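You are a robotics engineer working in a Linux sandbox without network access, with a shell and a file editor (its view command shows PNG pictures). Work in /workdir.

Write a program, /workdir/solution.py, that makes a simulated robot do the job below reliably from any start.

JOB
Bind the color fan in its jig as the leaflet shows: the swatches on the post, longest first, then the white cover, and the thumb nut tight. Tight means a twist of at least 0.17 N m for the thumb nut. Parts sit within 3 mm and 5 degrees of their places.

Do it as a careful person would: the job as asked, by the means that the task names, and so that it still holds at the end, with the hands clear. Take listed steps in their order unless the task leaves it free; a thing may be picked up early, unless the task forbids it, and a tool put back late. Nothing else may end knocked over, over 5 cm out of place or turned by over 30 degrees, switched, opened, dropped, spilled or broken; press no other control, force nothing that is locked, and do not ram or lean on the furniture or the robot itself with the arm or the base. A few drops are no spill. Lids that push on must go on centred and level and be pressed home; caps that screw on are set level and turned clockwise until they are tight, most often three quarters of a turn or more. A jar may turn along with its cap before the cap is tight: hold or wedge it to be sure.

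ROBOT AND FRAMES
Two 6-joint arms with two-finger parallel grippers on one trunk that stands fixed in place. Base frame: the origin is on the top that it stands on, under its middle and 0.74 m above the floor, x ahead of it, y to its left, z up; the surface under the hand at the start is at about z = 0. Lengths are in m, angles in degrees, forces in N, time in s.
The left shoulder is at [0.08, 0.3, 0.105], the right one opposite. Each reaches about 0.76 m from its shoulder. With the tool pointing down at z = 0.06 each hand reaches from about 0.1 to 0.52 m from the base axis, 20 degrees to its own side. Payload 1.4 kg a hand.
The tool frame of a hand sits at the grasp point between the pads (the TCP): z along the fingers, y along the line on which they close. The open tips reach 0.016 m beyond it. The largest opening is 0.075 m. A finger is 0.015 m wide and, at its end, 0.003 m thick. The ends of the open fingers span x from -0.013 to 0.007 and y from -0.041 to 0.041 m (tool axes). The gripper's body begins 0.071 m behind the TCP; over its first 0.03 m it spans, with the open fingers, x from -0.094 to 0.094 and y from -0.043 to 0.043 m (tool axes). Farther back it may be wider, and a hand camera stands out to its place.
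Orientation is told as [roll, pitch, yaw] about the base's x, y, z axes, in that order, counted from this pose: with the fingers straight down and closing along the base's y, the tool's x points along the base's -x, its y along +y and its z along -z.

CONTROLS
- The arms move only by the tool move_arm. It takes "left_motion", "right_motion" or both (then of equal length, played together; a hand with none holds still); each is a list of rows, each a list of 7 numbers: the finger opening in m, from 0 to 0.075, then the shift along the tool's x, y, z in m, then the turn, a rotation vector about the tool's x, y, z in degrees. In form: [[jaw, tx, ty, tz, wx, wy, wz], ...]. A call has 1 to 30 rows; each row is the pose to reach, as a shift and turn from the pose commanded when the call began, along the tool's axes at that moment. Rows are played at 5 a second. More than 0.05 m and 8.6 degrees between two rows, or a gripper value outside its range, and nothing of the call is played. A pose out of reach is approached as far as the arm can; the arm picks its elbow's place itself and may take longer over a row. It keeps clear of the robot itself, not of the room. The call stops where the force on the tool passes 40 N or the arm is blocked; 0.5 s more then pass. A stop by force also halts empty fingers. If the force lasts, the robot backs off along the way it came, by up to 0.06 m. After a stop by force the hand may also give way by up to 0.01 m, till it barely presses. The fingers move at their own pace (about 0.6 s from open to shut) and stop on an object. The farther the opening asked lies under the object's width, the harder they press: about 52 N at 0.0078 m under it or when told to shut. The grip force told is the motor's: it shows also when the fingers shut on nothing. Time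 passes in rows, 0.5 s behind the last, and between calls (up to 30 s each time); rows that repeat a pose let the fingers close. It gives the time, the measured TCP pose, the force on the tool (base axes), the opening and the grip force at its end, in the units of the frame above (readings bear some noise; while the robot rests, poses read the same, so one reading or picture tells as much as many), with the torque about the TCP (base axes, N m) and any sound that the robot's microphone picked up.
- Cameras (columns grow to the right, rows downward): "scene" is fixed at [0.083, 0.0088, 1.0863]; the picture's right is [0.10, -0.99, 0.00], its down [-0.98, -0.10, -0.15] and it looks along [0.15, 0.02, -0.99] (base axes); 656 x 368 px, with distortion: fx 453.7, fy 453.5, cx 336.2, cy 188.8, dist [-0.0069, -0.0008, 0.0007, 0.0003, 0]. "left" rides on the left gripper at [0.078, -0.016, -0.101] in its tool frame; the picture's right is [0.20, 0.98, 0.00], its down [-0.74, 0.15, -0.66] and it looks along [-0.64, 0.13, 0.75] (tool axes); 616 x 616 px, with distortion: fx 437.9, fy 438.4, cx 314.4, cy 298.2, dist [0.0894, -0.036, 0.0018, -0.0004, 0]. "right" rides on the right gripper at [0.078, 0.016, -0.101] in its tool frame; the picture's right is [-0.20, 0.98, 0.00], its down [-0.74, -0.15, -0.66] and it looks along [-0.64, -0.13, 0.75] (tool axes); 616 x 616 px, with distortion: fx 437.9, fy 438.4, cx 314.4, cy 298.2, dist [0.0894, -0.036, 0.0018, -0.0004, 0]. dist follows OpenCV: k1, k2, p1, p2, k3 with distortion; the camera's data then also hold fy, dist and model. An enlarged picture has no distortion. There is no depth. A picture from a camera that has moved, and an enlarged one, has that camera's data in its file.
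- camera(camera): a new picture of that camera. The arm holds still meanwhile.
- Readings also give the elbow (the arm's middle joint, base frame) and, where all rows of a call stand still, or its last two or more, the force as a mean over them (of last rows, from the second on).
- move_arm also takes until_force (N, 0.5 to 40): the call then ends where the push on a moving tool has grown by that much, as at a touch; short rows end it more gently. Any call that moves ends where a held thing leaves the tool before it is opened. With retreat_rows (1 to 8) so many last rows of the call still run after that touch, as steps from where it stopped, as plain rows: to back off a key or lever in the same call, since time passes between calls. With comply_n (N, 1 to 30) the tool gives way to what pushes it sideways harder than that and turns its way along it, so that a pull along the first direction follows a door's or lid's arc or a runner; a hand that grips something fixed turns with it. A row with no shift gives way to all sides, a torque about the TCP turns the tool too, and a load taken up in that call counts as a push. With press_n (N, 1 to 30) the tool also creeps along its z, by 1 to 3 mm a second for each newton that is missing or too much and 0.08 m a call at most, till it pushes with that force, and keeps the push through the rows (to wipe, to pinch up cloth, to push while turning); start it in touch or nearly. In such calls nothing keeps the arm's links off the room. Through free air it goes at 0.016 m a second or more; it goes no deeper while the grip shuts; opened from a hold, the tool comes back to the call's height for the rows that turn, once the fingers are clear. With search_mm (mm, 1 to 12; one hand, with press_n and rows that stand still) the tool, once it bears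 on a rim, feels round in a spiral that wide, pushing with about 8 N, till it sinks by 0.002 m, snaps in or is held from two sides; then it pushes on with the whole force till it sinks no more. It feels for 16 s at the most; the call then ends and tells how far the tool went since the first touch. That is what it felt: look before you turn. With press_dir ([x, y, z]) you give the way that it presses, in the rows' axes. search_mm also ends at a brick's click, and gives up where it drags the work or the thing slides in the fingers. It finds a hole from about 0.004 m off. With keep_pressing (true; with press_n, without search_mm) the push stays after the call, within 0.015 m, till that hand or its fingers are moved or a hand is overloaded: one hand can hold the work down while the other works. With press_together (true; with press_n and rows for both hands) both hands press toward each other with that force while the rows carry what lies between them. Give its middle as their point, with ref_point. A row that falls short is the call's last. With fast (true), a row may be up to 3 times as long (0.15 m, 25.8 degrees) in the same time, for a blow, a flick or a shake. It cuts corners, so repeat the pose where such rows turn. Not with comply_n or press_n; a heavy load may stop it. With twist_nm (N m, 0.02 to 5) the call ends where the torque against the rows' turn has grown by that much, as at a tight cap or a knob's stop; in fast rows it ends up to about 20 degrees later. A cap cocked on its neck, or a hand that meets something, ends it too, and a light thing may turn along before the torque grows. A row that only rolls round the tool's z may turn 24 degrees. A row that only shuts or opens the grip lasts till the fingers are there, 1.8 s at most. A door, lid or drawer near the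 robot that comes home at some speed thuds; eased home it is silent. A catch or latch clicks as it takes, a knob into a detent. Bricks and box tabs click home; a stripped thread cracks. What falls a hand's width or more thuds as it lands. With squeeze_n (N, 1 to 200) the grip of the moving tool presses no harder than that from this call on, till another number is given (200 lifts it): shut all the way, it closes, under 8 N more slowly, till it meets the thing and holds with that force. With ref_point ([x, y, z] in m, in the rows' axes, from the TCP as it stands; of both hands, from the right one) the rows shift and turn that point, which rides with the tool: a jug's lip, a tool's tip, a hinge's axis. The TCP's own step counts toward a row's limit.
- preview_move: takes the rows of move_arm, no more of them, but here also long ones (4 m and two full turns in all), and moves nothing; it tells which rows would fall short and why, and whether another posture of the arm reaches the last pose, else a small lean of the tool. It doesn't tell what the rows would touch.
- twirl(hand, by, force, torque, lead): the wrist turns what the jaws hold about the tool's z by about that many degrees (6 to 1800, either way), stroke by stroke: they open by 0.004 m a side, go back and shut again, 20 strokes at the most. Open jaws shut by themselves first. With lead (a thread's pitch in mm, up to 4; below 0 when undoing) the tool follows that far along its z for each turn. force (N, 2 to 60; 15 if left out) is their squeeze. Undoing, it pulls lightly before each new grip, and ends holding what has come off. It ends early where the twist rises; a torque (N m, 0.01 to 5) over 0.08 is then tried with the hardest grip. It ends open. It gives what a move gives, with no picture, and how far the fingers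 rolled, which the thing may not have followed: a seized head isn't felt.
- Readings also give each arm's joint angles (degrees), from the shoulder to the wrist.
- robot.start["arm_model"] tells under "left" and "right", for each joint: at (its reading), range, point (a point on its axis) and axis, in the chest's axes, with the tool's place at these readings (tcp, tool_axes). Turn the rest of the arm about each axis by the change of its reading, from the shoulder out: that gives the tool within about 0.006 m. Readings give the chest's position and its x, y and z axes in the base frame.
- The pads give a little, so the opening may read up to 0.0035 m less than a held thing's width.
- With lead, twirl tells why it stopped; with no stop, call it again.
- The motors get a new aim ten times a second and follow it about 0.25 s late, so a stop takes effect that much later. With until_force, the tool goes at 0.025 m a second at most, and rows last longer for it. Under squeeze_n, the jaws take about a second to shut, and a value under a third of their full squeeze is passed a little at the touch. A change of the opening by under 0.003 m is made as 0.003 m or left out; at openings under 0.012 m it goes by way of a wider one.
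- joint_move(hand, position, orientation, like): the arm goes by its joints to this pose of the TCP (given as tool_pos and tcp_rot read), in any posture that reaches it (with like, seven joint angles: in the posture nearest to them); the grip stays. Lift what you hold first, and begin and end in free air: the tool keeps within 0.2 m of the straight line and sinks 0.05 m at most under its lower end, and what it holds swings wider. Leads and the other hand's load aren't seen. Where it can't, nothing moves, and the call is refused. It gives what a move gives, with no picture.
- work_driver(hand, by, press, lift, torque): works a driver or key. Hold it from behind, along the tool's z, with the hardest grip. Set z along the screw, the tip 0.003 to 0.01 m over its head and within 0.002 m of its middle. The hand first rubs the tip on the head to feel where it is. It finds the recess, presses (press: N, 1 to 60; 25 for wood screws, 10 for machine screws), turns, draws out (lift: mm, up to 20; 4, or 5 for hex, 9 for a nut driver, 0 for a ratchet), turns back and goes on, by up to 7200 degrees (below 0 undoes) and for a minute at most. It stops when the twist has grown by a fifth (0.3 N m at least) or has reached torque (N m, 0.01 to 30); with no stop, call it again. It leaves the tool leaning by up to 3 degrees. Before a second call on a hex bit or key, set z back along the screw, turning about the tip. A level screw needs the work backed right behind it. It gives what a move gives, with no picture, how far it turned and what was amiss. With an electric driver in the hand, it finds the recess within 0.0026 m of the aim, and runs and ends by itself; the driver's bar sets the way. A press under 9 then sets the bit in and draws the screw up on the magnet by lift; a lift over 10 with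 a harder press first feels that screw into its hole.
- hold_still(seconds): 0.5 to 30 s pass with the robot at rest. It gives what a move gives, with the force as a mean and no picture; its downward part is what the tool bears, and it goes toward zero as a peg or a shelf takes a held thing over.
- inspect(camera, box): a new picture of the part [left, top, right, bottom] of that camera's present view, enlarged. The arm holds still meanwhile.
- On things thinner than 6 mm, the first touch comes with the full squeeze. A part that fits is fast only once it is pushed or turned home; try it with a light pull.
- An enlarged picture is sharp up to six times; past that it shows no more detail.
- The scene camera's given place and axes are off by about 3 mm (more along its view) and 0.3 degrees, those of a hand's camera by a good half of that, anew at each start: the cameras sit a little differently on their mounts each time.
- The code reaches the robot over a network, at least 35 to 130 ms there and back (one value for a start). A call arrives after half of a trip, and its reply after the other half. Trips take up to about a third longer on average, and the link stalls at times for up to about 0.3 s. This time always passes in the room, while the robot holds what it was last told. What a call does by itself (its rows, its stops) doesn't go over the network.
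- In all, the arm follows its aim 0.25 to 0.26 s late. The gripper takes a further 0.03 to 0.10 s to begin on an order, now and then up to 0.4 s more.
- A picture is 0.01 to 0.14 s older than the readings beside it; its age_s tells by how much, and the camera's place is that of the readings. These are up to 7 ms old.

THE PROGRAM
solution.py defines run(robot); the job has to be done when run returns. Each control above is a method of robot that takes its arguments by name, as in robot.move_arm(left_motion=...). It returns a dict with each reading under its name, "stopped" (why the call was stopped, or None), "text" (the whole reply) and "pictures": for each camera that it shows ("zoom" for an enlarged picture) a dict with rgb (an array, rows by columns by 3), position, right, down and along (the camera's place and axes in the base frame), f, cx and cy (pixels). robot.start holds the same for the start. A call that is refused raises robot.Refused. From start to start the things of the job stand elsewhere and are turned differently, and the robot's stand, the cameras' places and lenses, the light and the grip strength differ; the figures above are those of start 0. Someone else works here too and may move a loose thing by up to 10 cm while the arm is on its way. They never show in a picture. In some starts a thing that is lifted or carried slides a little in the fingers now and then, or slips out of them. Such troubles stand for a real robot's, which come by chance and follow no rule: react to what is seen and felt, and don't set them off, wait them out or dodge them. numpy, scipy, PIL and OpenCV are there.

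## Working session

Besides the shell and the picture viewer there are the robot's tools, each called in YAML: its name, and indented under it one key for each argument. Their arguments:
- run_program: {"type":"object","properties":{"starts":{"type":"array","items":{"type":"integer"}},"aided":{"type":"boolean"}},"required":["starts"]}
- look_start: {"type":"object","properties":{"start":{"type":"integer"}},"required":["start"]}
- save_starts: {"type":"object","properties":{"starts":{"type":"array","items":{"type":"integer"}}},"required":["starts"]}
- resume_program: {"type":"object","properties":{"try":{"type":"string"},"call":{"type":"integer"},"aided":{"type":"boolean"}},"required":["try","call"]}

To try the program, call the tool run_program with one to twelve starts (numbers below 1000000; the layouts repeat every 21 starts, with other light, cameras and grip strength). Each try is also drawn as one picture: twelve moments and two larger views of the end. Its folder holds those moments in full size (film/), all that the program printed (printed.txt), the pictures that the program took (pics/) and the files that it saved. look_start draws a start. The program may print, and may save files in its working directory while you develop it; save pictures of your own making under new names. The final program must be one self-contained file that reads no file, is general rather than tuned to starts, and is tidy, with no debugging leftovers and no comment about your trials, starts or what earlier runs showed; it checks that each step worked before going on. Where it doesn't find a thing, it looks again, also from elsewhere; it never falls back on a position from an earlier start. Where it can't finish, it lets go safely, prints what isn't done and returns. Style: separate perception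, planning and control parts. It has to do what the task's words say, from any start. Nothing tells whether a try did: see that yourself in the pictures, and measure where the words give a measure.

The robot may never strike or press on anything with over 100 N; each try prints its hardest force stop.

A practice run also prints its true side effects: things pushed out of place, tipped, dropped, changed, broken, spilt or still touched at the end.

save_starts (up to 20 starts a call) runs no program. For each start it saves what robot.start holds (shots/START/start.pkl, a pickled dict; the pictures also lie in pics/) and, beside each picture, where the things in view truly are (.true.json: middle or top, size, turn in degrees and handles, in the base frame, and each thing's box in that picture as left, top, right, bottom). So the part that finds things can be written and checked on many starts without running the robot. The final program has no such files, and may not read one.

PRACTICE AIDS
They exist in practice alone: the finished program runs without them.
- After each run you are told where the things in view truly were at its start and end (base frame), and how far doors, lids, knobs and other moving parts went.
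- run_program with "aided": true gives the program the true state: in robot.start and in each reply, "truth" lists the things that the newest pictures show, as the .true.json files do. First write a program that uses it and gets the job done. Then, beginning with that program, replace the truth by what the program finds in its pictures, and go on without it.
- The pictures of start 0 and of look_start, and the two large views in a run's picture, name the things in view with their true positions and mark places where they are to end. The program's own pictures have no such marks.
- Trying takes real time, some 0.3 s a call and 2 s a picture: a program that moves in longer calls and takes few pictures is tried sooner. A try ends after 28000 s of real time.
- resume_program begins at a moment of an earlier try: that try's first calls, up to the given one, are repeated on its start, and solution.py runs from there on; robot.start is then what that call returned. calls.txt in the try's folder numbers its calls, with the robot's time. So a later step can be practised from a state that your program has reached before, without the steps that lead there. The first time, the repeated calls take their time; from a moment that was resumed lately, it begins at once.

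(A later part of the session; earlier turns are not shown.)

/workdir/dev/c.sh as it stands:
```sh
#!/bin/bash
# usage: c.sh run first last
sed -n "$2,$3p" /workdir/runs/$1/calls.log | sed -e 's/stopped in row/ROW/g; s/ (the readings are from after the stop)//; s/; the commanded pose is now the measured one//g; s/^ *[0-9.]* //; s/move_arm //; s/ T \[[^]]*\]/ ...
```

run_program:
  starts: [237,239,240,241,244,245,250,253,254,255,257,263]

```text
start 237: the program ran to its end; ended at 624 s after 410 calls; force stops 0; side effects: none; picture: runs/052_start237/film.png
truly, at the start (base frame, m): red swatch middle [0.271, -0.443, 0.014], turned -93.0 degrees; orange swatch middle [0.298, 0.129, 0.014], turned -79.0 degrees; yellow swatch middle [0.165, 0.103, 0.014], turned -79.0 degrees; green swatch middle [0.339, -0.447, 0.014], turned -93.0 degrees; blue swatch middle [0.232, 0.116, 0.014], turned -79.0 degrees; fan front cover middle [0.203, -0.44, 0.014], turned -93.0 degrees; thumb nut middle [0.168, -0.145, 0.008], turned -26.0 degrees; drying rest middle [0.271, -0.443, 0.006], turned -93.0 degrees; drying rest middle [0.232, 0.116, 0.006], turned -79.0 degrees; fan back cover middle [0.318, -0.15, 0.028], turned -90.0 degrees
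truly, at the end (base frame, m): red swatch middle [0.318, -0.142, 0.016], turned -90.0 degrees; orange swatch middle [0.318, -0.136, 0.02], turned -90.0 degrees; yellow swatch middle [0.318, -0.128, 0.024], turned -90.0 degrees; green swatch middle [0.318, -0.121, 0.028], turned -90.0 degrees; blue swatch middle [0.318, -0.114, 0.032], turned -90.0 degrees; fan front cover middle [0.318, -0.108, 0.036], turned -90.0 degrees; thumb nut middle [0.318, -0.075, 0.045], turned 61.0 degrees; drying rest middle [0.271, -0.443, 0.006], turned -93.0 degrees; fan back cover middle [0.318, -0.15, 0.028], turned -90.0 degrees; drying rest middle [0.232, 0.116, 0.006], turned -79.0 degrees
 SEATED True thumb nut [ -0.45   0.32  -0.89 |  0.11 -0.31 -0.19] p132 0.93 br 18/18 ho 20/24 si 60/63 t=614
The fan is bound and its nut is tight.
real time 913

start 239: the program ran to its end; ended at 704 s after 478 calls; force stops 0; side effects: none; picture: runs/052_start239/film.png
truly, at the start (base frame, m): red swatch middle [0.224, -0.377, 0.014], turned -109.0 degrees; orange swatch middle [0.402, 0.151, 0.014], turned -70.0 degrees; yellow swatch middle [0.274, 0.105, 0.014], turned -70.0 degrees; green swatch middle [0.289, -0.399, 0.014], turned -109.0 degrees; blue swatch middle [0.338, 0.128, 0.014], turned -70.0 degrees; fan front cover middle [0.16, -0.355, 0.014], turned -109.0 degrees; thumb nut middle [0.392, -0.018, 0.008], turned -120.0 degrees; drying rest middle [0.224, -0.377, 0.006], turned -109.0 degrees; drying rest middle [0.338, 0.128, 0.006], turned -70.0 degrees; fan back cover middle [0.318, -0.15, 0.028], turned -90.0 degrees
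truly, at the end (base frame, m): red swatch middle [0.318, -0.143, 0.016], turned -90.0 degrees; orange swatch middle [0.318, -0.136, 0.02], turned -90.0 degrees; yellow swatch middle [0.318, -0.129, 0.024], turned -90.0 degrees; green swatch middle [0.318, -0.122, 0.028], turned -89.0 degrees; blue swatch middle [0.318, -0.115, 0.032], turned -89.0 degrees; fan front cover middle [0.318, -0.108, 0.036], turned -90.0 degrees; thumb nut middle [0.318, -0.075, 0.045], turned -82.0 degrees; drying rest middle [0.224, -0.377, 0.006], turned -109.0 degrees; fan back cover middle [0.318, -0.15, 0.028], turned -90.0 degrees
 SEATED True thumb nut [ -0.32   0.12  -0.98 |  0.25 -0.41  0.11] p154 0.89 br 18/18 ho 16/24 si 59/62 t=694
The fan is bound and its nut is tight.
real time 1025

start 240: the program ran to its end; ended at 719 s after 458 calls; force stops 0; side effects: none; picture: runs/052_start240/film.png
truly, at the start (base frame, m): red swatch middle [0.521, -0.362, 0.014], turned -60.0 degrees; orange swatch middle [0.236, 0.081, 0.014], turned -50.0 degrees; yellow swatch middle [0.131, -0.005, 0.014], turned -50.0 degrees; green swatch middle [0.58, -0.328, 0.014], turned -60.0 degrees; blue swatch middle [0.184, 0.038, 0.014], turned -50.0 degrees; fan front cover middle [0.462, -0.396, 0.014], turned -60.0 degrees; thumb nut middle [0.333, -0.008, 0.008], turned 31.0 degrees; fan back cover middle [0.402, -0.164, 0.028], turned -45.0 degrees; drying rest middle [0.521, -0.362, 0.006], turned -60.0 degrees; fan leaflet middle [0.587, 0.049, 0.133], turned -39.0 degrees; drying rest middle [0.184, 0.038, 0.006], turned -50.0 degrees
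truly, at the end (base frame, m): red swatch middle [0.397, -0.159, 0.016], turned -45.0 degrees; orange swatch middle [0.392, -0.154, 0.02], turned -45.0 degrees; yellow swatch middle [0.387, -0.149, 0.024], turned -45.0 degrees; green swatch middle [0.382, -0.144, 0.028], turned -45.0 degrees; blue swatch middle [0.377, -0.139, 0.032], turned -45.0 degrees; fan front cover middle [0.372, -0.134, 0.036], turned -44.0 degrees; thumb nut middle [0.349, -0.111, 0.045], turned -154.0 degrees
 SEATED True thumb nut [ -0.08   0.10  -0.27 |  0.05 -0.34  0.11] p139 0.95 br 18/18 ho 22/24 si 60/63 t=710
The fan is bound and its nut is tight.
real time 1120

start 241: the program ran to its end; ended at 561 s after 373 calls; force stops 0; side effects: none; picture: runs/052_start241/film.png
truly, at the start (base frame, m): red swatch middle [0.395, -0.403, 0.014], turned -116.0 degrees; orange swatch middle [0.407, 0.09, 0.014], turned -115.0 degrees; yellow swatch middle [0.284, 0.149, 0.014], turned -115.0 degrees; green swatch middle [0.457, -0.433, 0.014], turned -116.0 degrees; blue swatch middle [0.345, 0.12, 0.014], turned -115.0 degrees; fan front cover middle [0.334, -0.374, 0.014], turned -116.0 degrees; thumb nut middle [0.157, 0.034, 0.008], turned 174.0 degrees; drying rest middle [0.395, -0.403, 0.006], turned -116.0 degrees; fan back cover middle [0.318, -0.15, 0.028], turned -90.0 degrees; drying rest middle [0.345, 0.12, 0.006], turned -115.0 degrees; fan leaflet middle [0.604, -0.069, 0.133], turned -83.0 degrees
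truly, at the end (base frame, m): red swatch middle [0.318, -0.143, 0.016], turned -90.0 degrees; orange swatch middle [0.318, -0.136, 0.02], turned -90.0 degrees; yellow swatch middle [0.318, -0.129, 0.024], turned -90.0 degrees; green swatch middle [0.318, -0.122, 0.028], turned -90.0 degrees; blue swatch middle [0.318, -0.115, 0.032], turned -90.0 degrees; fan front cover middle [0.318, -0.108, 0.036], turned -90.0 degrees; thumb nut middle [0.318, -0.075, 0.045], turned 160.0 degrees; drying rest middle [0.395, -0.403, 0.006], turned -116.0 degrees; fan back cover middle [0.318, -0.15, 0.028], turned -90.0 degrees
 SEATED True thumb nut [ -0.18   0.26  -0.62 |  0.22 -0.01  0.11] p114 0.86 br 18/18 ho 12/24 si 60/63 t=551
The fan is bound and its nut is tight.
real time 877

start 244: the program ran to its end; ended at 633 s after 401 calls; force stops 0; side effects: none; picture: runs/052_start244/film.png
truly, at the start (base frame, m): red swatch middle [0.337, -0.355, 0.014], turned -103.0 degrees; orange swatch middle [0.344, 0.159, 0.014], turned -99.0 degrees; yellow swatch middle [0.209, 0.179, 0.014], turned -99.0 degrees; green swatch middle [0.404, -0.37, 0.014], turned -103.0 degrees; blue swatch middle [0.277, 0.169, 0.014], turned -99.0 degrees; fan front cover middle [0.271, -0.34, 0.014], turned -103.0 degrees; thumb nut middle [0.423, -0.241, 0.008], turned -114.0 degrees; drying rest middle [0.337, -0.355, 0.006], turned -103.0 degrees; drying rest middle [0.277, 0.169, 0.006], turned -99.0 degrees; fan back cover middle [0.318, -0.1, 0.028], turned -90.0 degrees; fan leaflet middle [0.602, -0.148, 0.133], turned -77.0 degrees
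truly, at the end (base frame, m): red swatch middle [0.318, -0.093, 0.016], turned -90.0 degrees; orange swatch middle [0.318, -0.086, 0.02], turned -90.0 degrees; yellow swatch middle [0.318, -0.079, 0.024], turned -90.0 degrees; green swatch middle [0.318, -0.072, 0.028], turned -90.0 degrees; blue swatch middle [0.318, -0.065, 0.032], turned -90.0 degrees; fan front cover middle [0.318, -0.058, 0.036], turned -90.0 degrees; thumb nut middle [0.318, -0.025, 0.045], turned -1.0 degrees; drying rest middle [0.338, -0.355, 0.006], turned -103.0 degrees; drying rest middle [0.277, 0.169, 0.006], turned -99.0 degrees
 SEATED True thumb nut [ -0.24   0.29  -0.68 | -0.17 -0.54  0.18] p121 0.94 br 19/19 ho 21/24 si 60/63 t=623
The fan is bound and its nut is tight.
real time 944

start 245: the program ran to its end; ended at 565 s after 364 calls; force stops 0; side effects: none; picture: runs/052_start245/film.png
truly, at the start (base frame, m): red swatch middle [0.349, -0.381, 0.014], turned -108.0 degrees; orange swatch middle [0.414, 0.091, 0.014], turned -120.0 degrees; yellow swatch middle [0.297, 0.159, 0.014], turned -120.0 degrees; green swatch middle [0.413, -0.402, 0.014], turned -108.0 degrees; blue swatch middle [0.355, 0.125, 0.014], turned -120.0 degrees; fan front cover middle [0.284, -0.36, 0.014], turned -108.0 degrees; thumb nut middle [0.165, -0.204, 0.008], turned -27.0 degrees; drying rest middle [0.349, -0.381, 0.006], turned -108.0 degrees; drying rest middle [0.355, 0.125, 0.006], turned -120.0 degrees; fan back cover middle [0.318, -0.1, 0.028], turned -90.0 degrees; fan leaflet middle [0.608, -0.126, 0.133], turned -93.0 degrees
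truly, at the end (base frame, m): red swatch middle [0.318, -0.093, 0.016], turned -90.0 degrees; orange swatch middle [0.318, -0.086, 0.02], turned -90.0 degrees; yellow swatch middle [0.318, -0.079, 0.024], turned -90.0 degrees; green swatch middle [0.318, -0.072, 0.028], turned -90.0 degrees; blue swatch middle [0.318, -0.065, 0.032], turned -90.0 degrees; fan front cover middle [0.318, -0.058, 0.036], turned -90.0 degrees; thumb nut middle [0.318, -0.025, 0.045], turned -11.0 degrees; drying rest middle [0.349, -0.381, 0.006], turned -108.0 degrees
 SEATED True thumb nut [  0.12  -0.18  -0.78 | -0.17 -0.36  0.16] p109 0.88 br 18/18 ho 16/24 si 50/54 t=555
The fan is bound and its nut is tight.
real time 866

start 250: the program ran to its end; ended at 560 s after 366 calls; force stops 0; side effects: none; picture: runs/052_start250/film.png
truly, at the start (base frame, m): red swatch middle [0.342, -0.428, 0.014], turned -71.0 degrees; orange swatch middle [0.311, 0.122, 0.014], turned -96.0 degrees; yellow swatch middle [0.176, 0.136, 0.014], turned -96.0 degrees; green swatch middle [0.406, -0.406, 0.014], turned -71.0 degrees; blue swatch middle [0.244, 0.129, 0.014], turned -96.0 degrees; fan front cover middle [0.277, -0.449, 0.014], turned -71.0 degrees; thumb nut middle [0.25, -0.157, 0.008], turned -53.0 degrees; drying rest middle [0.342, -0.428, 0.006], turned -71.0 degrees; fan back cover middle [0.318, -0.15, 0.028], turned -90.0 degrees; drying rest middle [0.244, 0.129, 0.006], turned -96.0 degrees; fan leaflet middle [0.589, -0.076, 0.133], turned -76.0 degrees
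truly, at the end (base frame, m): red swatch middle [0.318, -0.143, 0.016], turned -90.0 degrees; orange swatch middle [0.318, -0.136, 0.02], turned -90.0 degrees; yellow swatch middle [0.318, -0.129, 0.024], turned -90.0 degrees; green swatch middle [0.318, -0.122, 0.028], turned -90.0 degrees; blue swatch middle [0.318, -0.115, 0.032], turned -90.0 degrees; fan front cover middle [0.318, -0.108, 0.036], turned -90.0 degrees; thumb nut middle [0.318, -0.075, 0.045], turned 43.0 degrees; drying rest middle [0.342, -0.428, 0.006], turned -71.0 degrees; drying rest middle [0.244, 0.129, 0.006], turned -96.0 degrees
 SEATED True thumb nut [ -0.57   0.28  -1.00 |  0.28 -0.31  0.14] p112 0.92 br 18/18 ho 18/24 si 61/63 t=550
The fan is bound and its nut is tight.
real time 910

start 253: the program ran to its end; ended at 595 s after 390 calls; force stops 0; side effects: none; picture: runs/052_start253/film.png
truly, at the start (base frame, m): red swatch middle [0.301, -0.375, 0.014], turned -92.0 degrees; orange swatch middle [0.438, 0.213, 0.014], turned -60.0 degrees; yellow swatch middle [0.321, 0.144, 0.014], turned -60.0 degrees; green swatch middle [0.369, -0.377, 0.014], turned -92.0 degrees; blue swatch middle [0.38, 0.178, 0.014], turned -60.0 degrees; fan front cover middle [0.233, -0.373, 0.014], turned -92.0 degrees; thumb nut middle [0.132, -0.003, 0.008], turned -165.0 degrees; drying rest middle [0.38, 0.178, 0.006], turned -60.0 degrees; drying rest middle [0.301, -0.375, 0.006], turned -92.0 degrees; fan leaflet middle [0.585, -0.186, 0.133], turned -103.0 degrees; fan back cover middle [0.318, -0.1, 0.028], turned -90.0 degrees
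truly, at the end (base frame, m): red swatch middle [0.318, -0.094, 0.016], turned -90.0 degrees; orange swatch middle [0.318, -0.087, 0.02], turned -90.0 degrees; yellow swatch middle [0.318, -0.08, 0.024], turned -90.0 degrees; green swatch middle [0.318, -0.073, 0.028], turned -90.0 degrees; blue swatch middle [0.318, -0.066, 0.032], turned -90.0 degrees; fan front cover middle [0.318, -0.059, 0.036], turned -90.0 degrees; thumb nut middle [0.318, -0.025, 0.045], turned -124.0 degrees; drying rest middle [0.301, -0.375, 0.006], turned -92.0 degrees
 SEATED True thumb nut [  0.22   0.46  -0.50 |  0.07 -0.01  0.11] p115 0.94 br 18/18 ho 22/24 si 59/63 t=585
The fan is bound and its nut is tight.
real time 954

start 254: the program ran to its end; ended at 591 s after 401 calls; force stops 0; side effects: none; picture: runs/052_start254/film.png
truly, at the start (base frame, m): red swatch middle [0.224, -0.334, 0.014], turned -111.0 degrees; orange swatch middle [0.313, 0.153, 0.014], turned -94.0 degrees; yellow swatch middle [0.178, 0.162, 0.014], turned -94.0 degrees; green swatch middle [0.288, -0.358, 0.014], turned -111.0 degrees; blue swatch middle [0.245, 0.158, 0.014], turned -94.0 degrees; fan front cover middle [0.161, -0.31, 0.014], turned -111.0 degrees; thumb nut middle [0.459, -0.017, 0.008], turned 5.0 degrees; drying rest middle [0.224, -0.334, 0.006], turned -111.0 degrees; drying rest middle [0.245, 0.158, 0.006], turned -94.0 degrees; fan back cover middle [0.318, -0.1, 0.028], turned -90.0 degrees; fan leaflet middle [0.616, -0.053, 0.133], turned -98.0 degrees
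truly, at the end (base frame, m): red swatch middle [0.318, -0.093, 0.016], turned -90.0 degrees; orange swatch middle [0.318, -0.086, 0.02], turned -90.0 degrees; yellow swatch middle [0.319, -0.079, 0.024], turned -90.0 degrees; green swatch middle [0.318, -0.072, 0.028], turned -90.0 degrees; blue swatch middle [0.318, -0.065, 0.032], turned -90.0 degrees; fan front cover middle [0.318, -0.058, 0.036], turned -90.0 degrees; thumb nut middle [0.318, -0.025, 0.045], turned -170.0 degrees; drying rest middle [0.224, -0.334, 0.006], turned -111.0 degrees; drying rest middle [0.245, 0.158, 0.006], turned -94.0 degrees
 SEATED True thumb nut [ -0.38   0.38  -0.82 |  0.03 -0.37  0.17] p123 0.86 br 18/18 ho 13/24 si 53/56 t=581
The fan is bound and its nut is tight.
real time 905

start 255: the program ran to its end; ended at 658 s after 433 calls; force stops 0; side effects: none; picture: runs/052_start255/film.png
truly, at the start (base frame, m): red swatch middle [0.368, -0.379, 0.014], turned -115.0 degrees; orange swatch middle [0.288, 0.171, 0.014], turned -82.0 degrees; yellow swatch middle [0.153, 0.152, 0.014], turned -82.0 degrees; green swatch middle [0.43, -0.408, 0.014], turned -115.0 degrees; blue swatch middle [0.221, 0.162, 0.014], turned -82.0 degrees; fan front cover middle [0.307, -0.35, 0.014], turned -115.0 degrees; thumb nut middle [0.117, -0.472, 0.008], turned -3.0 degrees; drying rest middle [0.368, -0.379, 0.006], turned -115.0 degrees; drying rest middle [0.221, 0.162, 0.006], turned -82.0 degrees; fan back cover middle [0.268, -0.1, 0.028], turned -90.0 degrees; fan leaflet middle [0.548, 0.012, 0.133], turned -77.0 degrees
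truly, at the end (base frame, m): red swatch middle [0.268, -0.093, 0.016], turned -90.0 degrees; orange swatch middle [0.268, -0.086, 0.02], turned -91.0 degrees; yellow swatch middle [0.268, -0.079, 0.024], turned -91.0 degrees; green swatch middle [0.268, -0.072, 0.028], turned -91.0 degrees; blue swatch middle [0.268, -0.065, 0.032], turned -91.0 degrees; fan front cover middle [0.268, -0.058, 0.036], turned -90.0 degrees; thumb nut middle [0.268, -0.025, 0.045], turned -161.0 degrees; drying rest middle [0.368, -0.379, 0.006], turned -115.0 degrees; drying rest middle [0.221, 0.162, 0.006], turned -82.0 degrees
 SEATED True thumb nut [ -0.05   0.42  -0.41 | -0.11 -0.36  0.14] p146 0.95 br 18/18 ho 21/24 si 61/63 t=647
The fan is bound and its nut is tight.
real time 904

start 257: the program ran to its end; ended at 654 s after 449 calls; force stops 0; side effects: none; picture: runs/052_start257/film.png
truly, at the start (base frame, m): red swatch middle [0.549, -0.39, 0.014], turned -75.0 degrees; orange swatch middle [0.21, 0.087, 0.014], turned -17.0 degrees; yellow swatch middle [0.17, -0.043, 0.014], turned -17.0 degrees; green swatch middle [0.615, -0.372, 0.014], turned -75.0 degrees; blue swatch middle [0.19, 0.022, 0.014], turned -17.0 degrees; fan front cover middle [0.484, -0.407, 0.014], turned -75.0 degrees; thumb nut middle [0.709, -0.21, 0.008], turned 130.0 degrees; fan leaflet middle [0.558, 0.007, 0.133], turned -41.0 degrees; drying rest middle [0.19, 0.022, 0.006], turned -17.0 degrees; drying rest middle [0.549, -0.39, 0.006], turned -75.0 degrees; fan back cover middle [0.402, -0.164, 0.028], turned -45.0 degrees
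truly, at the end (base frame, m): red swatch middle [0.396, -0.158, 0.016], turned -45.0 degrees; orange swatch middle [0.392, -0.154, 0.02], turned -45.0 degrees; yellow swatch middle [0.386, -0.148, 0.024], turned -45.0 degrees; green swatch middle [0.381, -0.143, 0.028], turned -45.0 degrees; blue swatch middle [0.377, -0.139, 0.032], turned -45.0 degrees; fan front cover middle [0.371, -0.134, 0.036], turned -45.0 degrees; thumb nut middle [0.349, -0.11, 0.045], turned 22.0 degrees
 SEATED True thumb nut [ -0.67   0.37  -0.48 |  0.15 -0.10  0.13] p146 0.93 br 19/19 ho 22/24 si 58/63 t=645
The fan is bound and its nut is tight.
real time 1038

start 263: the program ran to its end; ended at 1075 s after 622 calls; force stops 0; side effects: none; picture: runs/052_start263/film.png
truly, at the start (base frame, m): red swatch middle [0.578, -0.51, 0.014], turned -77.0 degrees; orange swatch middle [0.299, -0.032, 0.014], turned -69.0 degrees; yellow swatch middle [0.172, -0.081, 0.014], turned -69.0 degrees; green swatch middle [0.644, -0.495, 0.014], turned -77.0 degrees; blue swatch middle [0.236, -0.057, 0.014], turned -69.0 degrees; fan front cover middle [0.511, -0.525, 0.014], turned -77.0 degrees; thumb nut middle [0.429, -0.07, 0.008], turned -70.0 degrees; drying rest middle [0.236, -0.057, 0.006], turned -69.0 degrees; drying rest middle [0.578, -0.51, 0.006], turned -77.0 degrees; fan leaflet middle [0.665, -0.05, 0.133], turned -34.0 degrees
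truly, at the end (base frame, m): red swatch middle [0.467, -0.23, 0.016], turned -45.0 degrees; orange swatch middle [0.462, -0.225, 0.02], turned -45.0 degrees; yellow swatch middle [0.458, -0.22, 0.024], turned -45.0 degrees; green swatch middle [0.453, -0.215, 0.028], turned -45.0 degrees; blue swatch middle [0.448, -0.21, 0.032], turned -45.0 degrees; fan front cover middle [0.442, -0.205, 0.036], turned -45.0 degrees; thumb nut middle [0.419, -0.182, 0.045], turned 84.0 degrees
 SEATED True thumb nut [ -0.17  -0.04  -0.22 |  0.29 -0.13 -0.37] p210 0.96 br 18/18 ho 23/24 si 60/63 t=1066
The fan is bound and its nut is tight.
real time 1386
```

```bash
cd /workdir; for d in runs/052_*; do echo "== $d"; grep -E "^Trouble|STRAIN|SHOVED|Giving" $d/log.txt | cut -c1-120; done; cat dev/lf.py; python dev/lf.py 052
```

```text
== runs/052_start237
 #405 STRAIN 0.25 free [0.07, 0.08, 0.07, 0.01, 0.11, 0.05, 0.1, 0.09, 0.1, 0.07, 0.08, 0.13]
== runs/052_start239
Trouble: the blue swatch does not go over the post.
 #473 STRAIN 0.33 free [0.06, 0.08, 0.05, 0.08, 0.0, 0.08, 0.04, 0.07, 0.08, 0.04, 0.07]
== runs/052_start240
Trouble: stopped in row 6 (right hand): the held thing left the tool; the commanded pose is now the measured one.
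Trouble: the thumb nut has to be taken in another way.
 #453 STRAIN 0.30 free [0.09, 0.14, 0.11, 0.11, 0.06, 0.09, 0.12, 0.12, 0.1, 0.04, 0.07]
== runs/052_start241
Trouble: stopped in row 4 (right hand): the held thing left the tool; the commanded pose is now the measured one.
Trouble: the thumb nut has to be taken in another way.
 #368 STRAIN 0.29 free [0.09, 0.09, 0.05, 0.12, 0.1, 0.07, 0.07, 0.11, 0.06, 0.07, 0.08]
== runs/052_start244
Trouble: the yellow swatch has to be taken in another way.
Trouble: the blue swatch has to be taken in another way.
 #396 STRAIN 0.36 free [0.08, 0.13, 0.11, 0.08, 0.08, 0.12, 0.13, 0.08, 0.13, 0.05, 0.11, 0.2]
== runs/052_start245
 #359 STRAIN 0.34 free [0.08, 0.06, 0.07, 0.1, 0.05, 0.07, 0.08, 0.08, 0.09, 0.11, 0.09, 0.08]
== runs/052_start250
 #361 STRAIN 0.39 free [0.07, 0.05, 0.03, 0.1, 0.07, 0.08, 0.05, 0.05, 0.08, 0.06, 0.06, 0.13]
== runs/052_start253
Trouble: stopped in row 4 (left hand): the held thing left the tool; the commanded pose is now the measured one.
 #385 STRAIN 0.34 free [0.1, 0.06, 0.08, 0.08, 0.06, 0.12, 0.06, 0.08, 0.08, 0.08, 0.05, 0.14]
== runs/052_start254
 #374 STRAIN 0.23 free [0.1, -0.01, 0.07, 0.05, 0.04, 0.06, 0.04, 0.06, 0.09, 0.09, 0.11]
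 #396 STRAIN 0.40 free [0.1, -0.01, 0.07, 0.05, 0.04, 0.06, 0.04, 0.06, 0.09, 0.09, 0.11]
== runs/052_start255
 #358 SHOVED [ -0.01   1.75  41.05 |  2.10  0.09 -125.34] lag [0.6 1.3 6.2]
 #428 STRAIN 0.34 free [0.07, 0.06, 0.11, 0.06, 0.06, 0.08, 0.07, 0.09, 0.06, 0.07, 0.03]
== runs/052_start257
Trouble: the yellow swatch has to be taken in another way.
Trouble: the green swatch has to be taken in another way.
Trouble: the fingers missed the white cover.
Trouble: the thumb nut has to be taken in another way.
 #444 STRAIN 0.34 free [0.05, 0.05, 0.11, 0.06, 0.1, 0.15, 0.11, 0.11, 0.11, 0.09, 0.11]
== runs/052_start263
Trouble: the jig does not lie as it was seen.
Trouble: the jig does not lie as it was seen.
Trouble: the jig does not lie as it was seen.
Trouble: the jig lies the other way round.
Trouble: the red swatch has to be taken in another way.
Trouble: the hand does not get to the green swatch.
Trouble: the green swatch has to be taken in another way.
Trouble: the green swatch lies where no hand can take it.
Trouble: the green swatch has to be taken in another way.
Trouble: the green swatch has to be taken in another way.
Trouble: the green swatch lies where no hand can take it.
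Trouble: the green swatch has to be taken in another way.
Trouble: the thumb nut has to be taken in another way.
 #617 STRAIN 0.34 free [0.08, 0.06, 0.07, 0.07, 0.07, 0.07, 0.05, 0.05, 0.06, 0.07, 0.06, 0.16]
# anaglyph of first and last film frame: ghosting shows what has moved
import cv2,glob,sys,numpy as np
ims=[]
for run in sys.argv[1:]:
    for d in sorted(glob.glob(f'/workdir/runs/{run}*')):
        F=sorted(glob.glob(d+'/film/*.png'))
        if not F: continue
        a,b=[cv2.cvtColor(cv2.imread(f),cv2.COLOR_BGR2GRAY)[20:380] for f in (F[0],F[-1])]
        im=cv2.resize(np.dstack([b,b,a]),(400,225),interpolation=cv2.INTER_AREA); cv2.putText(im,d.split('/')[-1],(4,16),0,0.55,(0,255,255),2); ims.append(im)
while len(ims)%5: ims.append(ims[0]*0)
cv2.imwrite('/workdir/m.png',np.vstack([np.hstack(ims[i:i+5]) for i in range(0,len(ims),5)]))
```

View /workdir/m.png

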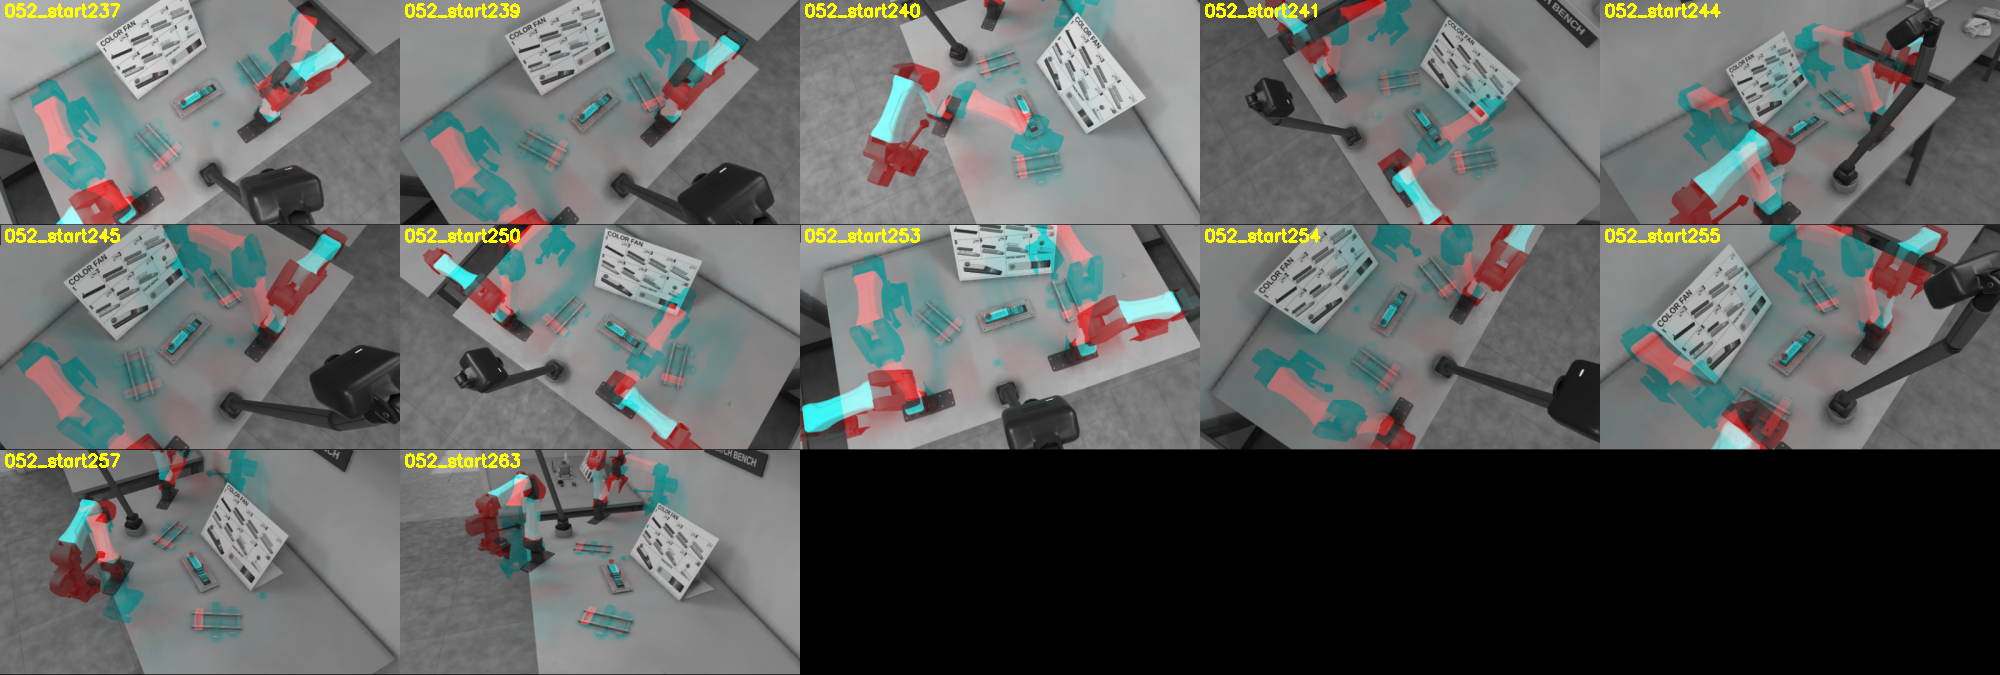

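```bash
cd /workdir; grep -vE "^ (follow|#[0-9]+ (post|nudged|dabbed|wriggled|screw)|gripped)" runs/052_start263/log.txt | cut -c1-260 | head -120
```

```text
#12 leaflet (616 -149 0.0 y55.7 l0.0)
overview 10 pics jig (534 -303 0.0 y135.0 l0.0) leaflet (616 -149 0.0 y55.7 l0.0) red(565 -449 12.0 y-77.0 l0.0) orange(282 19 12.0 y-69.0 l0.0) yellow(159 -39 12.0 y-69.0 l0.0) green(635 -454 12.0 y-77.0 l0.0) blue(227 -28 12.0 y-69.0 l0.0) white(505 -496 12.
#12 PLAN red swatch right x0 h-180 p-10 r0 d2.5 (410 -390 0.0 y135.0 l0.0)
 jig p0 0.97 en 77/77 pi 4/10 po 55/55 si 64/64[ 16.14  -3.58  -5.12 |  2.24 -1.24 -0.72] | 1.00 en 77/77 po 55/55 si 64/64[166.04  -5.49  -1.69 | -2.10 -3.43 179.25]
 jig p1 1.00 en 77/77 po 45/45 si 52/52[ 16.86  -2.31  -5.08 |  2.11 -1.36 -0.75] | 1.00 en 77/77 po 45/45 si 52/52[166.85  -4.32  -1.80 | -1.98 -3.30 179.21]
 jig p2 0.96 en 77/77 pi 7/16 po 57/57 si 65/65[ 15.58  -4.34  -5.12 |  2.06 -1.59 -0.64] | 1.00 en 77/77 pi 2/2 po 57/57 si 65/65[165.77  -6.11  -1.80 | -1.93 -3.32 179.31]
   ! calibrate the jig does not lie as it was seen
Trouble: the jig does not lie as it was seen.
overview 5 pics jig (534 -303 0.0 y135.0 l0.0) leaflet (616 -149 0.0 y55.7 l0.0) red(565 -449 12.0 y-77.0 l0.0) orange(281 19 12.0 y-68.0 l0.0) yellow(159 -39 12.0 y-69.0 l0.0) green(635 -454 12.0 y-77.0 l0.0) blue(227 -28 12.0 y-69.0 l0.0) white(505 -496 12.0
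#25 searched jig jig (534 -303 0.0 y135.0 l0.0) red(565 -449 12.0 y-77.0 l0.0) orange(281 19 12.0 y-68.0 l0.0) yellow(159 -39 12.0 y-69.0 l0.0) green(635 -454 12.0 y-77.0 l0.0) blue(227 -28 12.0 y-69.0 l0.0) white(505 -496 12.0 y-77.0 l0.0) brass(438 -85 0.0 y
#25 searched red swatch jig (534 -303 0.0 y135.0 l0.0) red(565 -449 12.0 y-77.0 l0.0) orange(281 19 12.0 y-68.0 l0.0) yellow(159 -39 12.0 y-69.0 l0.0) green(635 -454 12.0 y-77.0 l0.0) blue(227 -28 12.0 y-69.0 l0.0) white(505 -496 12.0 y-77.0 l0.0) brass(438 -8
#25 PLAN red swatch right x25 h-180 p-20 r0 d2.5 (380 -330 0.0 y135.0 l0.0)
 jig p3 0.98 en 77/77 pi 2/7 po 54/54 si 63/63[ 14.88  -2.31  -5.50 |  2.21 -1.34 -0.91] | 1.00 en 77/77 po 54/54 si 63/63[164.84  -4.76  -2.10 | -2.06 -3.48 179.04]
 jig p4 1.00 en 77/77 po 45/45 si 51/51[ 16.60  -2.21  -5.12 |  1.97 -1.45 -0.75] | 1.00 en 77/77 po 45/45 si 51/51[166.58  -4.21  -1.62 | -2.11 -3.08 179.22]
 jig p5 0.96 en 77/77 pi 8/16 po 57/57 si 67/67[ 15.55  -3.73  -5.24 |  2.14 -1.48 -0.72] | 1.00 en 77/77 pi 7/8 po 57/57 si 67/67[165.68  -5.61  -1.90 | -1.96 -3.25 179.27]
   ! calibrate the jig does not lie as it was seen
Trouble: the jig does not lie as it was seen.
overview 5 pics jig (534 -303 0.0 y135.0 l0.0) leaflet (616 -149 0.0 y55.7 l0.0) red(565 -449 12.0 y-77.0 l0.0) orange(282 19 12.0 y-69.0 l0.0) yellow(159 -39 12.0 y-69.0 l0.0) green(635 -454 12.0 y-77.0 l0.0) blue(227 -28 12.0 y-69.0 l0.0) white(505 -496 12.0
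#38 searched jig jig (534 -303 0.0 y135.0 l0.0) red(565 -449 12.0 y-77.0 l0.0) orange(282 19 12.0 y-69.0 l0.0) yellow(159 -39 12.0 y-69.0 l0.0) green(635 -454 12.0 y-77.0 l0.0) blue(227 -28 12.0 y-69.0 l0.0) white(505 -496 12.0 y-77.0 l0.0) brass(438 -85 0.0 y
#38 searched red swatch jig (534 -303 0.0 y135.0 l0.0) red(565 -449 12.0 y-77.0 l0.0) orange(282 19 12.0 y-69.0 l0.0) yellow(159 -39 12.0 y-69.0 l0.0) green(635 -454 12.0 y-77.0 l0.0) blue(227 -28 12.0 y-69.0 l0.0) white(505 -496 12.0 y-77.0 l0.0) brass(438 -8
#38 PLAN red swatch right x-10 h-180 p-10 r0 d2.5 (410 -360 0.0 y135.0 l0.0)
 jig p6 0.96 en 77/77 pi 3/11 po 55/55 si 64/64[ 15.25  -2.70  -5.52 |  2.26 -1.37 -0.81] | 1.00 en 77/77 po 55/55 si 64/64[165.24  -4.86  -2.12 | -2.04 -3.52 179.15]
 jig p7 1.00 en 77/77 po 47/47 si 53/53[ 16.69  -2.05  -6.24 |  2.19 -1.49 -0.75] | 1.00 en 77/77 po 47/47 si 53/53[166.66  -4.07  -2.60 | -2.20 -3.42 179.21]
 jig p8 0.95 en 77/77 pi 5/16 po 57/57 si 66/66[ 15.19  -3.50  -5.25 |  2.11 -1.37 -0.79] | 1.00 en 77/77 pi 4/4 po 57/57 si 66/66[165.25  -5.61  -2.04 | -1.91 -3.35 179.17]
   ! calibrate the jig does not lie as it was seen
Trouble: the jig does not lie as it was seen.
overview 5 pics jig (534 -303 0.0 y135.0 l0.0) leaflet (616 -149 0.0 y55.7 l0.0) red(565 -449 12.0 y-77.0 l0.0) orange(281 19 12.0 y-68.0 l0.0) yellow(159 -39 12.0 y-69.0 l0.0) green(635 -454 12.0 y-77.0 l0.0) blue(227 -28 12.0 y-69.0 l0.0) white(505 -496 12.0
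#51 searched jig jig (534 -303 0.0 y135.0 l0.0) red(565 -449 12.0 y-77.0 l0.0) orange(281 19 12.0 y-68.0 l0.0) yellow(159 -39 12.0 y-69.0 l0.0) green(635 -454 12.0 y-77.0 l0.0) blue(227 -28 12.0 y-69.0 l0.0) white(505 -496 12.0 y-77.0 l0.0) brass(438 -85 0.0 y
#51 searched red swatch jig (534 -303 0.0 y135.0 l0.0) red(565 -449 12.0 y-77.0 l0.0) orange(281 19 12.0 y-68.0 l0.0) yellow(159 -39 12.0 y-69.0 l0.0) green(635 -454 12.0 y-77.0 l0.0) blue(227 -28 12.0 y-69.0 l0.0) white(505 -496 12.0 y-77.0 l0.0) brass(438 -8
#51 PLAN red swatch right x25 h-180 p-20 r0 d2.5 (380 -330 0.0 y135.0 l0.0)
 jig p9 1.00 en 77/77 po 53/53 si 62/62[ 14.98  -2.30  -5.45 |  2.26 -1.31 -0.83] | 1.00 en 77/77 po 53/53 si 62/62[164.97  -4.52  -2.22 | -1.95 -3.52 179.13]
 jig p10 1.00 en 77/77 po 45/45 si 51/51[ 16.83  -2.36  -5.17 |  2.05 -1.36 -0.75] | 1.00 en 77/77 po 45/45 si 51/51[166.82  -4.37  -1.88 | -1.99 -3.21 179.21]
 jig p11 0.95 en 77/77 pi 5/16 po 57/57 si 66/66[ 15.55  -3.71  -5.26 |  2.09 -1.41 -0.68] | 1.00 en 77/77 pi 6/6 po 57/57 si 66/66[165.59  -5.53  -1.89 | -2.01 -3.25 179.29]
   ! calibrate the jig lies the other way round
Trouble: the jig lies the other way round.
#58 PLAN red swatch right x5 h0 p30 r0 d2.5 
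 jig p12 0.99 en 84/84 pi 32/32 po 122/126 si 131/131[-13.40   2.96  -2.21 | -2.18  1.00 -0.88] | 0.92 en 84/84 pi 5/32 po 122/126 si 131/131[136.62   0.59  -4.83 |  1.51  3.48 179.08]
 calibrated right p12 0.99 en 84/84 pi 32/32 po 122/126 si 131/131 [-13.40   2.96  -2.21 | -2.18  1.00 -0.88]
 locate p13 (566 -459 12.7 y-77.3 l1.3) 0.92 br 18/18 en 21/42 ho 24/24 si 166/166
Trouble: the red swatch has to be taken in another way.
#64 PLAN red swatch right x15 h0 p40 r0 d2.5 
 locate p14 (568 -459 11.9 y-77.2 l1.1) 0.94 br 18/18 en 26/42 ho 24/24 si 166/166
 held [ 12.13   0.25   5.72 depth 3.5 p19 0.95 br 18/18 en 33/39 ho 24/24 si 64/65
 SEATED True red swatch [ -0.26  -0.56   0.26 | -0.34 -0.15  0.92] p23 0.89 br 18/18 en 28/42 ho 18/24 si 159/166 t=147
#92 PLAN orange swatch right x15 h-180 p-10 r0 d2.5 
 locate p24 (283 13 17.1 y-68.4 l1.5) 0.99 en 21/21 ho 23/24 si 79/79
 held [-14.13   0.02  10.46 depth 4.0 p30 0.98 en 19/19 ho 23/24 si 17/17
 SEATED True orange swatch [ -0.49  -0.33   0.71 | -0.24  0.52  0.26] p34 0.96 en 21/21 ho 19/24 si 95/95 t=181
#121 PLAN yellow swatch right x10 h-180 p-10 r0 d2.5 
 locate p35 (160 -42 16.8 y-68.6 l1.9) 1.00 en 21/21 ho 24/24 si 78/78
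 held [ -9.99   0.01  11.59 depth 3.7 p40 0.98 en 18/18 ho 23/24 si 20/20
 SEATED True yellow swatch [  0.35  -0.47   0.69 |  0.58 -0.15  0.30] p45 0.95 en 21/21 ho 17/24 si 90/90 t=216
#151 PLAN green swatch right x-5 h-9 p40 r11 d5.7 (350 -270 0.0 y-75.0 l0.0)
 locate p46 (640 -464 11.9 y-77.0 l1.5) 0.94 br 18/18 en 36/42 ho 24/24 si 117/124
   ! grip the hand does not get to the green swatch
Trouble: the hand does not get to the green swatch.
#170 PLAN green swatch right x-10 h175 p-20 r-13 d6.4 (350 -270 0.0 y-75.0 l0.0)
 locate p53 (642 -462 7.6 y-75.8 l3.2) 0.92 en 17/21 ho 24/24 si 69/75
Trouble: the green swatch has to be taken in another way.
#172 PLAN green swatch None
 false lead green swatch [ 653. -508.    2.]
Trouble: the green swatch lies where no hand can take it.
overview 5 pics jig (428 -196 0.0 y-45.0 l0.0) leaflet (616 -149 0.0 y55.7 l0.0) blue(227 -28 12.0 y-69.0 l0.0) white(505 -496 12.0 y-77.0 l0.0) brass(438 -85 0.0 y60.0 l0.0)
#250 searched green swatch jig (428 -196 0.0 y-45.0 l0.0) blue(232 -35 12.0 y-70.0 l0.0) white(505 -505 12.0 y-77.0 l0.0) brass(424 -99 0.0 y120.0 l0.0) green(614 -460 12.0 y-78.0 l0.0)
#250 PLAN green swatch right x10 h-7 p30 r12 d6.1 (410 -330 0.0 y-45.0 l0.0)
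 locate p86 (639 -464 10.1 y-77.3 l0.8) 0.83 br 18/18 en 42/42 ho 24/24 si 89/124
Trouble: the green swatch has to be taken in another way.
#252 PLAN green swatch right x-5 h175 p-20 r-13 d6.4 (350 -270 0.0 y-75.0 l0.0)
 locate p87 (641 -463 7.6 y-76.2 l2.2) 0.91 en 18/21 ho 22/24 si 69/75
Trouble: the green swatch has to be taken in another way.
#254 PLAN green swatch None
 false lead green swatch [ 652. -508.    2.]
Trouble: the green swatch lies where no hand can take it.
overview 5 pics jig (428 -196 0.0 y-45.0 l0.0) leaflet (616 -149 0.0 y55.7 l0.0) blue(227 -28 12.0 y-69.0 l0.0) white(505 -496 12.0 y-77.0 l0.0) brass(438 -85 0.0 y60.0 l0.0)
#332 searched green swatch jig (428 -196 0.0 y-45.0 l0.0) blue(231 -32 12.0 y-70.0 l0.0) white(508 -507 12.0 y-77.0 l0.0) brass(424 -99 0.0 y0.0 l0.0) green(618 -463 12.0 y-78.0 l0.0)
#332 PLAN green swatch right x5 h-7 p30 r12 d6.1 (410 -330 0.0 y-45.0 l0.0)
 locate p120 (640 -464 8.8 y-77.4 l0.8) 0.85 br 18/18 en 42/42 ho 24/24 si 93/124
Trouble: the green swatch has to be taken in another way.
#334 PLAN green swatch right x-10 h-9 p40 r11 d5.7 (350 -270 0.0 y-75.0 l0.0)
 locate p121 (639 -463 11.4 y-77.1 l1.3) 0.95 br 18/18 en 36/42 ho 24/24 si 119/124
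 held [-12.40  -0.19  20.35 depth 12.7 p126 0.99 br 16/16 en 32/32 ho 24/24 si 55/56
#355 PLAN green swatch right x15 h0 p10 r0 d-0.0 
 locate p127 (348 -274 -0.7 y-74.5 l0.2) 1.00 en 42/42 ho 24/24 si 124/124
 held [ 15.36   0.00  14.75 depth -0.4 p132 0.98 br 13/13 en 19/21 ho 24/24 si 31/31
 SEATED True green swatch [  0.03   0.47   0.40 | -0.19  0.02  0.07] p136 0.93 en 41/42 ho 17/24 si 119/124 t=717
#385 PLAN blue swatch right x35 h-180 p-20 r0 d2.5 
 locate p137 (229 -30 15.1 y-68.5 l1.4) 0.99 en 28/28 ho 23/24 si 109/109
 held [-32.13   0.03   1.78 depth 4.3 p143 0.98 en 19/19 ho 23/24 si 12/12
 held [-31.47   0.09   1.20 depth 5.6 p145 1.00 en 19/19 ho 24/24 si 11/11
 SEATED True blue swatch [  0.18   0.44   0.45 | -0.31 -0.26  0.01] p148 0.88 en 40/42 ho 5/24 si 110/110 t=775
#422 PLAN white cover right x15 h0 p20 r0 d-0.0 
 locate p149 (510 -510 10.9 y-77.7 l0.9) 1.00 br 14/14 en 42/42 ho 24/24 si 96/96
 held [ 15.48  -0.03  13.83 depth -1.4 p157 0.98 br 16/16 en 28/30 ho 24/24 si 43/43
 SEATED True white cover [ -0.26  -0.16   0.57 | -0.14  0.02 -0.05] p161 0.97 br 15/15 en 42/42 ho 19/24 si 96/96 t=810
#455 PLAN thumb nut right x0 h-110 p-0 r0 d-3.9 
 locate p162 (436 -81 -0.7 y0.6 l0.9) 0.99 br 18/18 ho 24/24 si 62/63
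  nut p163 (436 -81 -1.4 y1.6 l1.4) 1.00 br 17/17 ho 24/24 si 63/63
Trouble: the thumb nut has to be taken in another way.
#459 PLAN thumb nut right x0 h70 p-0 r0 d-3.9 
 locate p164 (437 -83 -0.7 y-0.0 l0.6) 0.95 br 17/17 ho 24/24 si 58/63
  nut p165 (438 -83 -0.3 y0.6 l0.3) 1.00 br 16/16 ho 24/24 si 63/63
 held [  1.12   0.07  18.65 depth -2.6 p170 1.00 br 14/14 ho 24/24 si 30/30
TIGHTEN at 480 [  0.30   0.56  44.15 |  0.29 -0.01 -135.27] lag [0.7 1.1 7.5]
 held [  0.10   0.00  19.30 depth -3.3 p203 0.98 br 13/13 ho 23/24 si 29/29
 #617 STRAIN 0.34 free [0.08, 0.06, 0.07, 0.07, 0.07, 0.07, 0.05, 0.05, 0.06, 0.07, 0.06, 0.16]
 SEATED True thumb nut [ -0.17  -0.04  -0.22 |  0.29 -0.13 -0.37] p210 0.96 br 18/18 ho 23/24 si 60/63 t=1066
The fan is bound and its nut is tight.
real time 1386
```

```bash
cd /workdir; awk '/^#151 PLAN/,/^#172 PLAN/' runs/052_start263/log.txt | cut -c1-220; dev/c.sh 052_start263 152 172 | cut -c1-330; awk '/^#334 PLAN/,/^#355 PLAN/' runs/052_start263/log.txt | cut -c1-220
```

```text
#151 PLAN green swatch right x-5 h-9 p40 r11 d5.7 (350 -270 0.0 y-75.0 l0.0)
 locate p46 (640 -464 11.9 y-77.0 l1.5) 0.94 br 18/18 en 36/42 ho 24/24 si 117/124
 follow (640 -466 11.8 y-77.4 l0.7) tips [-6.9 -1.2 24.5] p47 0.91 br 18/18 en 25/42 ho 24/24 si 123/124
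 follow (640 -466 11.6 y-77.5 l0.9) tips [-4.8 -0.1  9.5] p48 0.95 br 18/18 en 34/42 ho 24/24 si 121/124
 follow (640 -465 11.4 y-77.5 l0.8) tips [-4.3  0.6  2.1] p49 0.91 br 19/19 en 31/42 ho 24/24 si 117/124
 follow (640 -464 11.9 y-77.3 l0.7) tips [-2.7 -0.8 -2.5] p50 0.89 br 19/19 en 29/42 ho 24/24 si 115/124
 follow (641 -463 12.1 y-77.3 l0.7) tips [-3.4 -1.2 -2.6] p51 0.90 br 19/19 en 28/42 ho 24/24 si 118/124
 follow (641 -464 11.8 y-77.2 l0.8) tips [-5.3 -1.5 -0.5] p52 0.89 br 19/19 en 29/42 ho 24/24 si 113/124
   ! grip the hand does not get to the green swatch
Trouble: the hand does not get to the green swatch.
#170 PLAN green swatch right x-10 h175 p-20 r-13 d6.4 (350 -270 0.0 y-75.0 l0.0)
 locate p53 (642 -462 7.6 y-75.8 l3.2) 0.92 en 17/21 ho 24/24 si 69/75
Trouble: the green swatch has to be taken in another way.
#172 PLAN green swatch None
152 220.3 r 3x jaw 50 [0.0, 0.0, 0.0] [0.0, 0.0, 0.0]  -> [430.2, -191.5, 87.8] [2.9, 9.2, 135.1] F [-0.3, 0.0, -0.5] q [26.7, 21.1, 90.1, 68.7, 99.7, -108.2] 50.2 0.1  
153 226.9 r 30x jaw 50 [240.1, 18.4, 50.6] [-42.0, -3.8, -167.0]  -> [589.5, -378.6, 82.4] [-1.9, -38.1, -52.2] F [7.5, -0.4, 1.5] q [-2.5, 45.8, 53.9, 54.9, 119.4, 43.5] 50.2 0.0  
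154 228.1 r 3x jaw 50 [-29.4, -0.1, 20.3] [1.5, -3.0, 18.7]  -> [610.4, -407.1, 84.1] [11.6, -39.4, -76.2] F [-11.9, 0.3, -3.3] q [-5.4, 48.7, 49.6, 54.2, 121.4, 58.7] 50.2 0.1  
155 camera {'camera': 'right'}
156 230.4 r 7x jaw 50 [3.1, -0.6, 53.2] [0.2, 0.4, -0.0]  -> [627.4, -433.7, 42.9] [11.7, -39.3, -76.5] F [0.2, 0.5, 0.9] q [-8.2, 54.9, 47.9, 48.4, 120.1, 56.3] 50.2 0.0  
157 camera {'camera': 'right'}
158 232.3 r 6x jaw 50 [8.5, -1.7, 12.9] [0.5, -0.2, -0.3]  -> [629.1, -435.3, 27.7] [10.8, -39.3, -76.0] F [-1.8, 0.3, 1.0] q [-8.2, 56.5, 48.0, 47.2, 120.3, 56.0] 50.2 0.0  
159 camera {'camera': 'right'}
160 233.6 r 3x jaw 50 [5.4, -1.1, 6.4] [0.2, -0.3, -0.1]  -> [629.9, -435.2, 20.2] [10.8, -39.4, -76.0] F [-3.6, 1.1, 0.9] q [-8.2, 56.8, 49.2, 45.6, 120.4, 56.0] 50.2 0.1  
161 camera {'camera': 'right'}
162 234.5 r 1x jaw 50 [1.2, -0.5, 0.4] [0.1, -0.2, -0.0]  -> [629.2, -435.5, 16.0] [10.6, -39.9, -75.9] F [1.4, -0.8, 1.3] q [-8.1, 56.6, 50.6, 44.3, 120.9, 55.9] 50.2 0.1  
163 camera {'camera': 'right'}
164 235.6 r 2x jaw 50 [-0.9, 1.3, -3.7] [-0.1, 0.2, 0.1]  -> [629.2, -434.5, 16.2] [10.4, -39.9, -75.7] F [-0.2, -0.2, -1.7] q [-8.0, 56.6, 50.5, 44.5, 121.0, 55.9] 50.2 0.1  
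165 camera {'camera': 'right'}
166 236.7 r 2x jaw 50 [-1.3, 1.6, -3.3] [-0.2, 0.2, 0.2]  -> [628.2, -433.3, 18.1] [10.4, -39.6, -75.6] F [-0.3, -0.9, -0.2] q [-7.9, 56.5, 50.4, 45.1, 120.8, 56.1] 50.2 0.1  
167 camera {'camera': 'right'}
168 237.6 r 1x jaw 50 [-1.1, 1.3, -0.7] [-0.2, -0.1, 0.2]  -> [630.0, -433.1, 23.4] [10.7, -39.7, -75.8] F [-13.1, -0.4, -1.4] q [-7.9, 56.7, 48.8, 46.1, 120.8, 56.1] 50.2 0.0  
169 239.0 r 4x jaw 50 [-9.2, 1.3, -9.3] [0.1, -0.2, -0.3]  -> [629.6, -433.7, 33.3] [10.5, -39.7, -75.8] F [-12.9, 0.9, -2.5] q [-7.9, 56.7, 46.6, 48.5, 120.8, 56.1] 50.2 0.1  
170 240.6 r 5x jaw 50 [-29.2, 8.2, -32.1] [-2.4, -1.7, 1.9]  -> [632.5, -433.8, 78.0] [14.4, -41.0, -78.2] F [12.3, -1.6, 1.3] q [-7.9, 53.7, 43.1, 51.6, 121.0, 56.0] 50.2 0.0  
171 249.4 r 28x jaw 50 [6.2, -13.3, -14.6] [-32.7, 3.7, -173.2]  -> [614.1, -427.9, 85.9] [-11.9, 19.4, 102.5] F [-5.1, 0.0, -1.7] q [-4.8, 52.2, 45.0, 65.2, 104.4, -111.6] 50.2 0.0  
172 camera {'camera': 'right'}
#334 PLAN green swatch right x-10 h-9 p40 r11 d5.7 (350 -270 0.0 y-75.0 l0.0)
 locate p121 (639 -463 11.4 y-77.1 l1.3) 0.95 br 18/18 en 36/42 ho 24/24 si 119/124
 follow (639 -466 9.6 y-77.6 l0.3) tips [-12.2  -0.2  31.7] p122 0.90 br 18/18 en 21/42 ho 24/24 si 124/124
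 follow (639 -467 9.2 y-77.7 l0.7) tips [-10.9   0.1  10. ] p123 0.95 br 19/19 en 36/42 ho 24/24 si 119/124
 follow (639 -466 9.4 y-77.6 l0.7) tips [-10.3   0.5   1. ] p124 0.90 br 19/19 en 28/42 ho 24/24 si 118/124
 held [-12.40  -0.19  20.35 depth 12.7 p126 0.99 br 16/16 en 32/32 ho 24/24 si 55/56
#355 PLAN green swatch right x15 h0 p10 r0 d-0.0 
```

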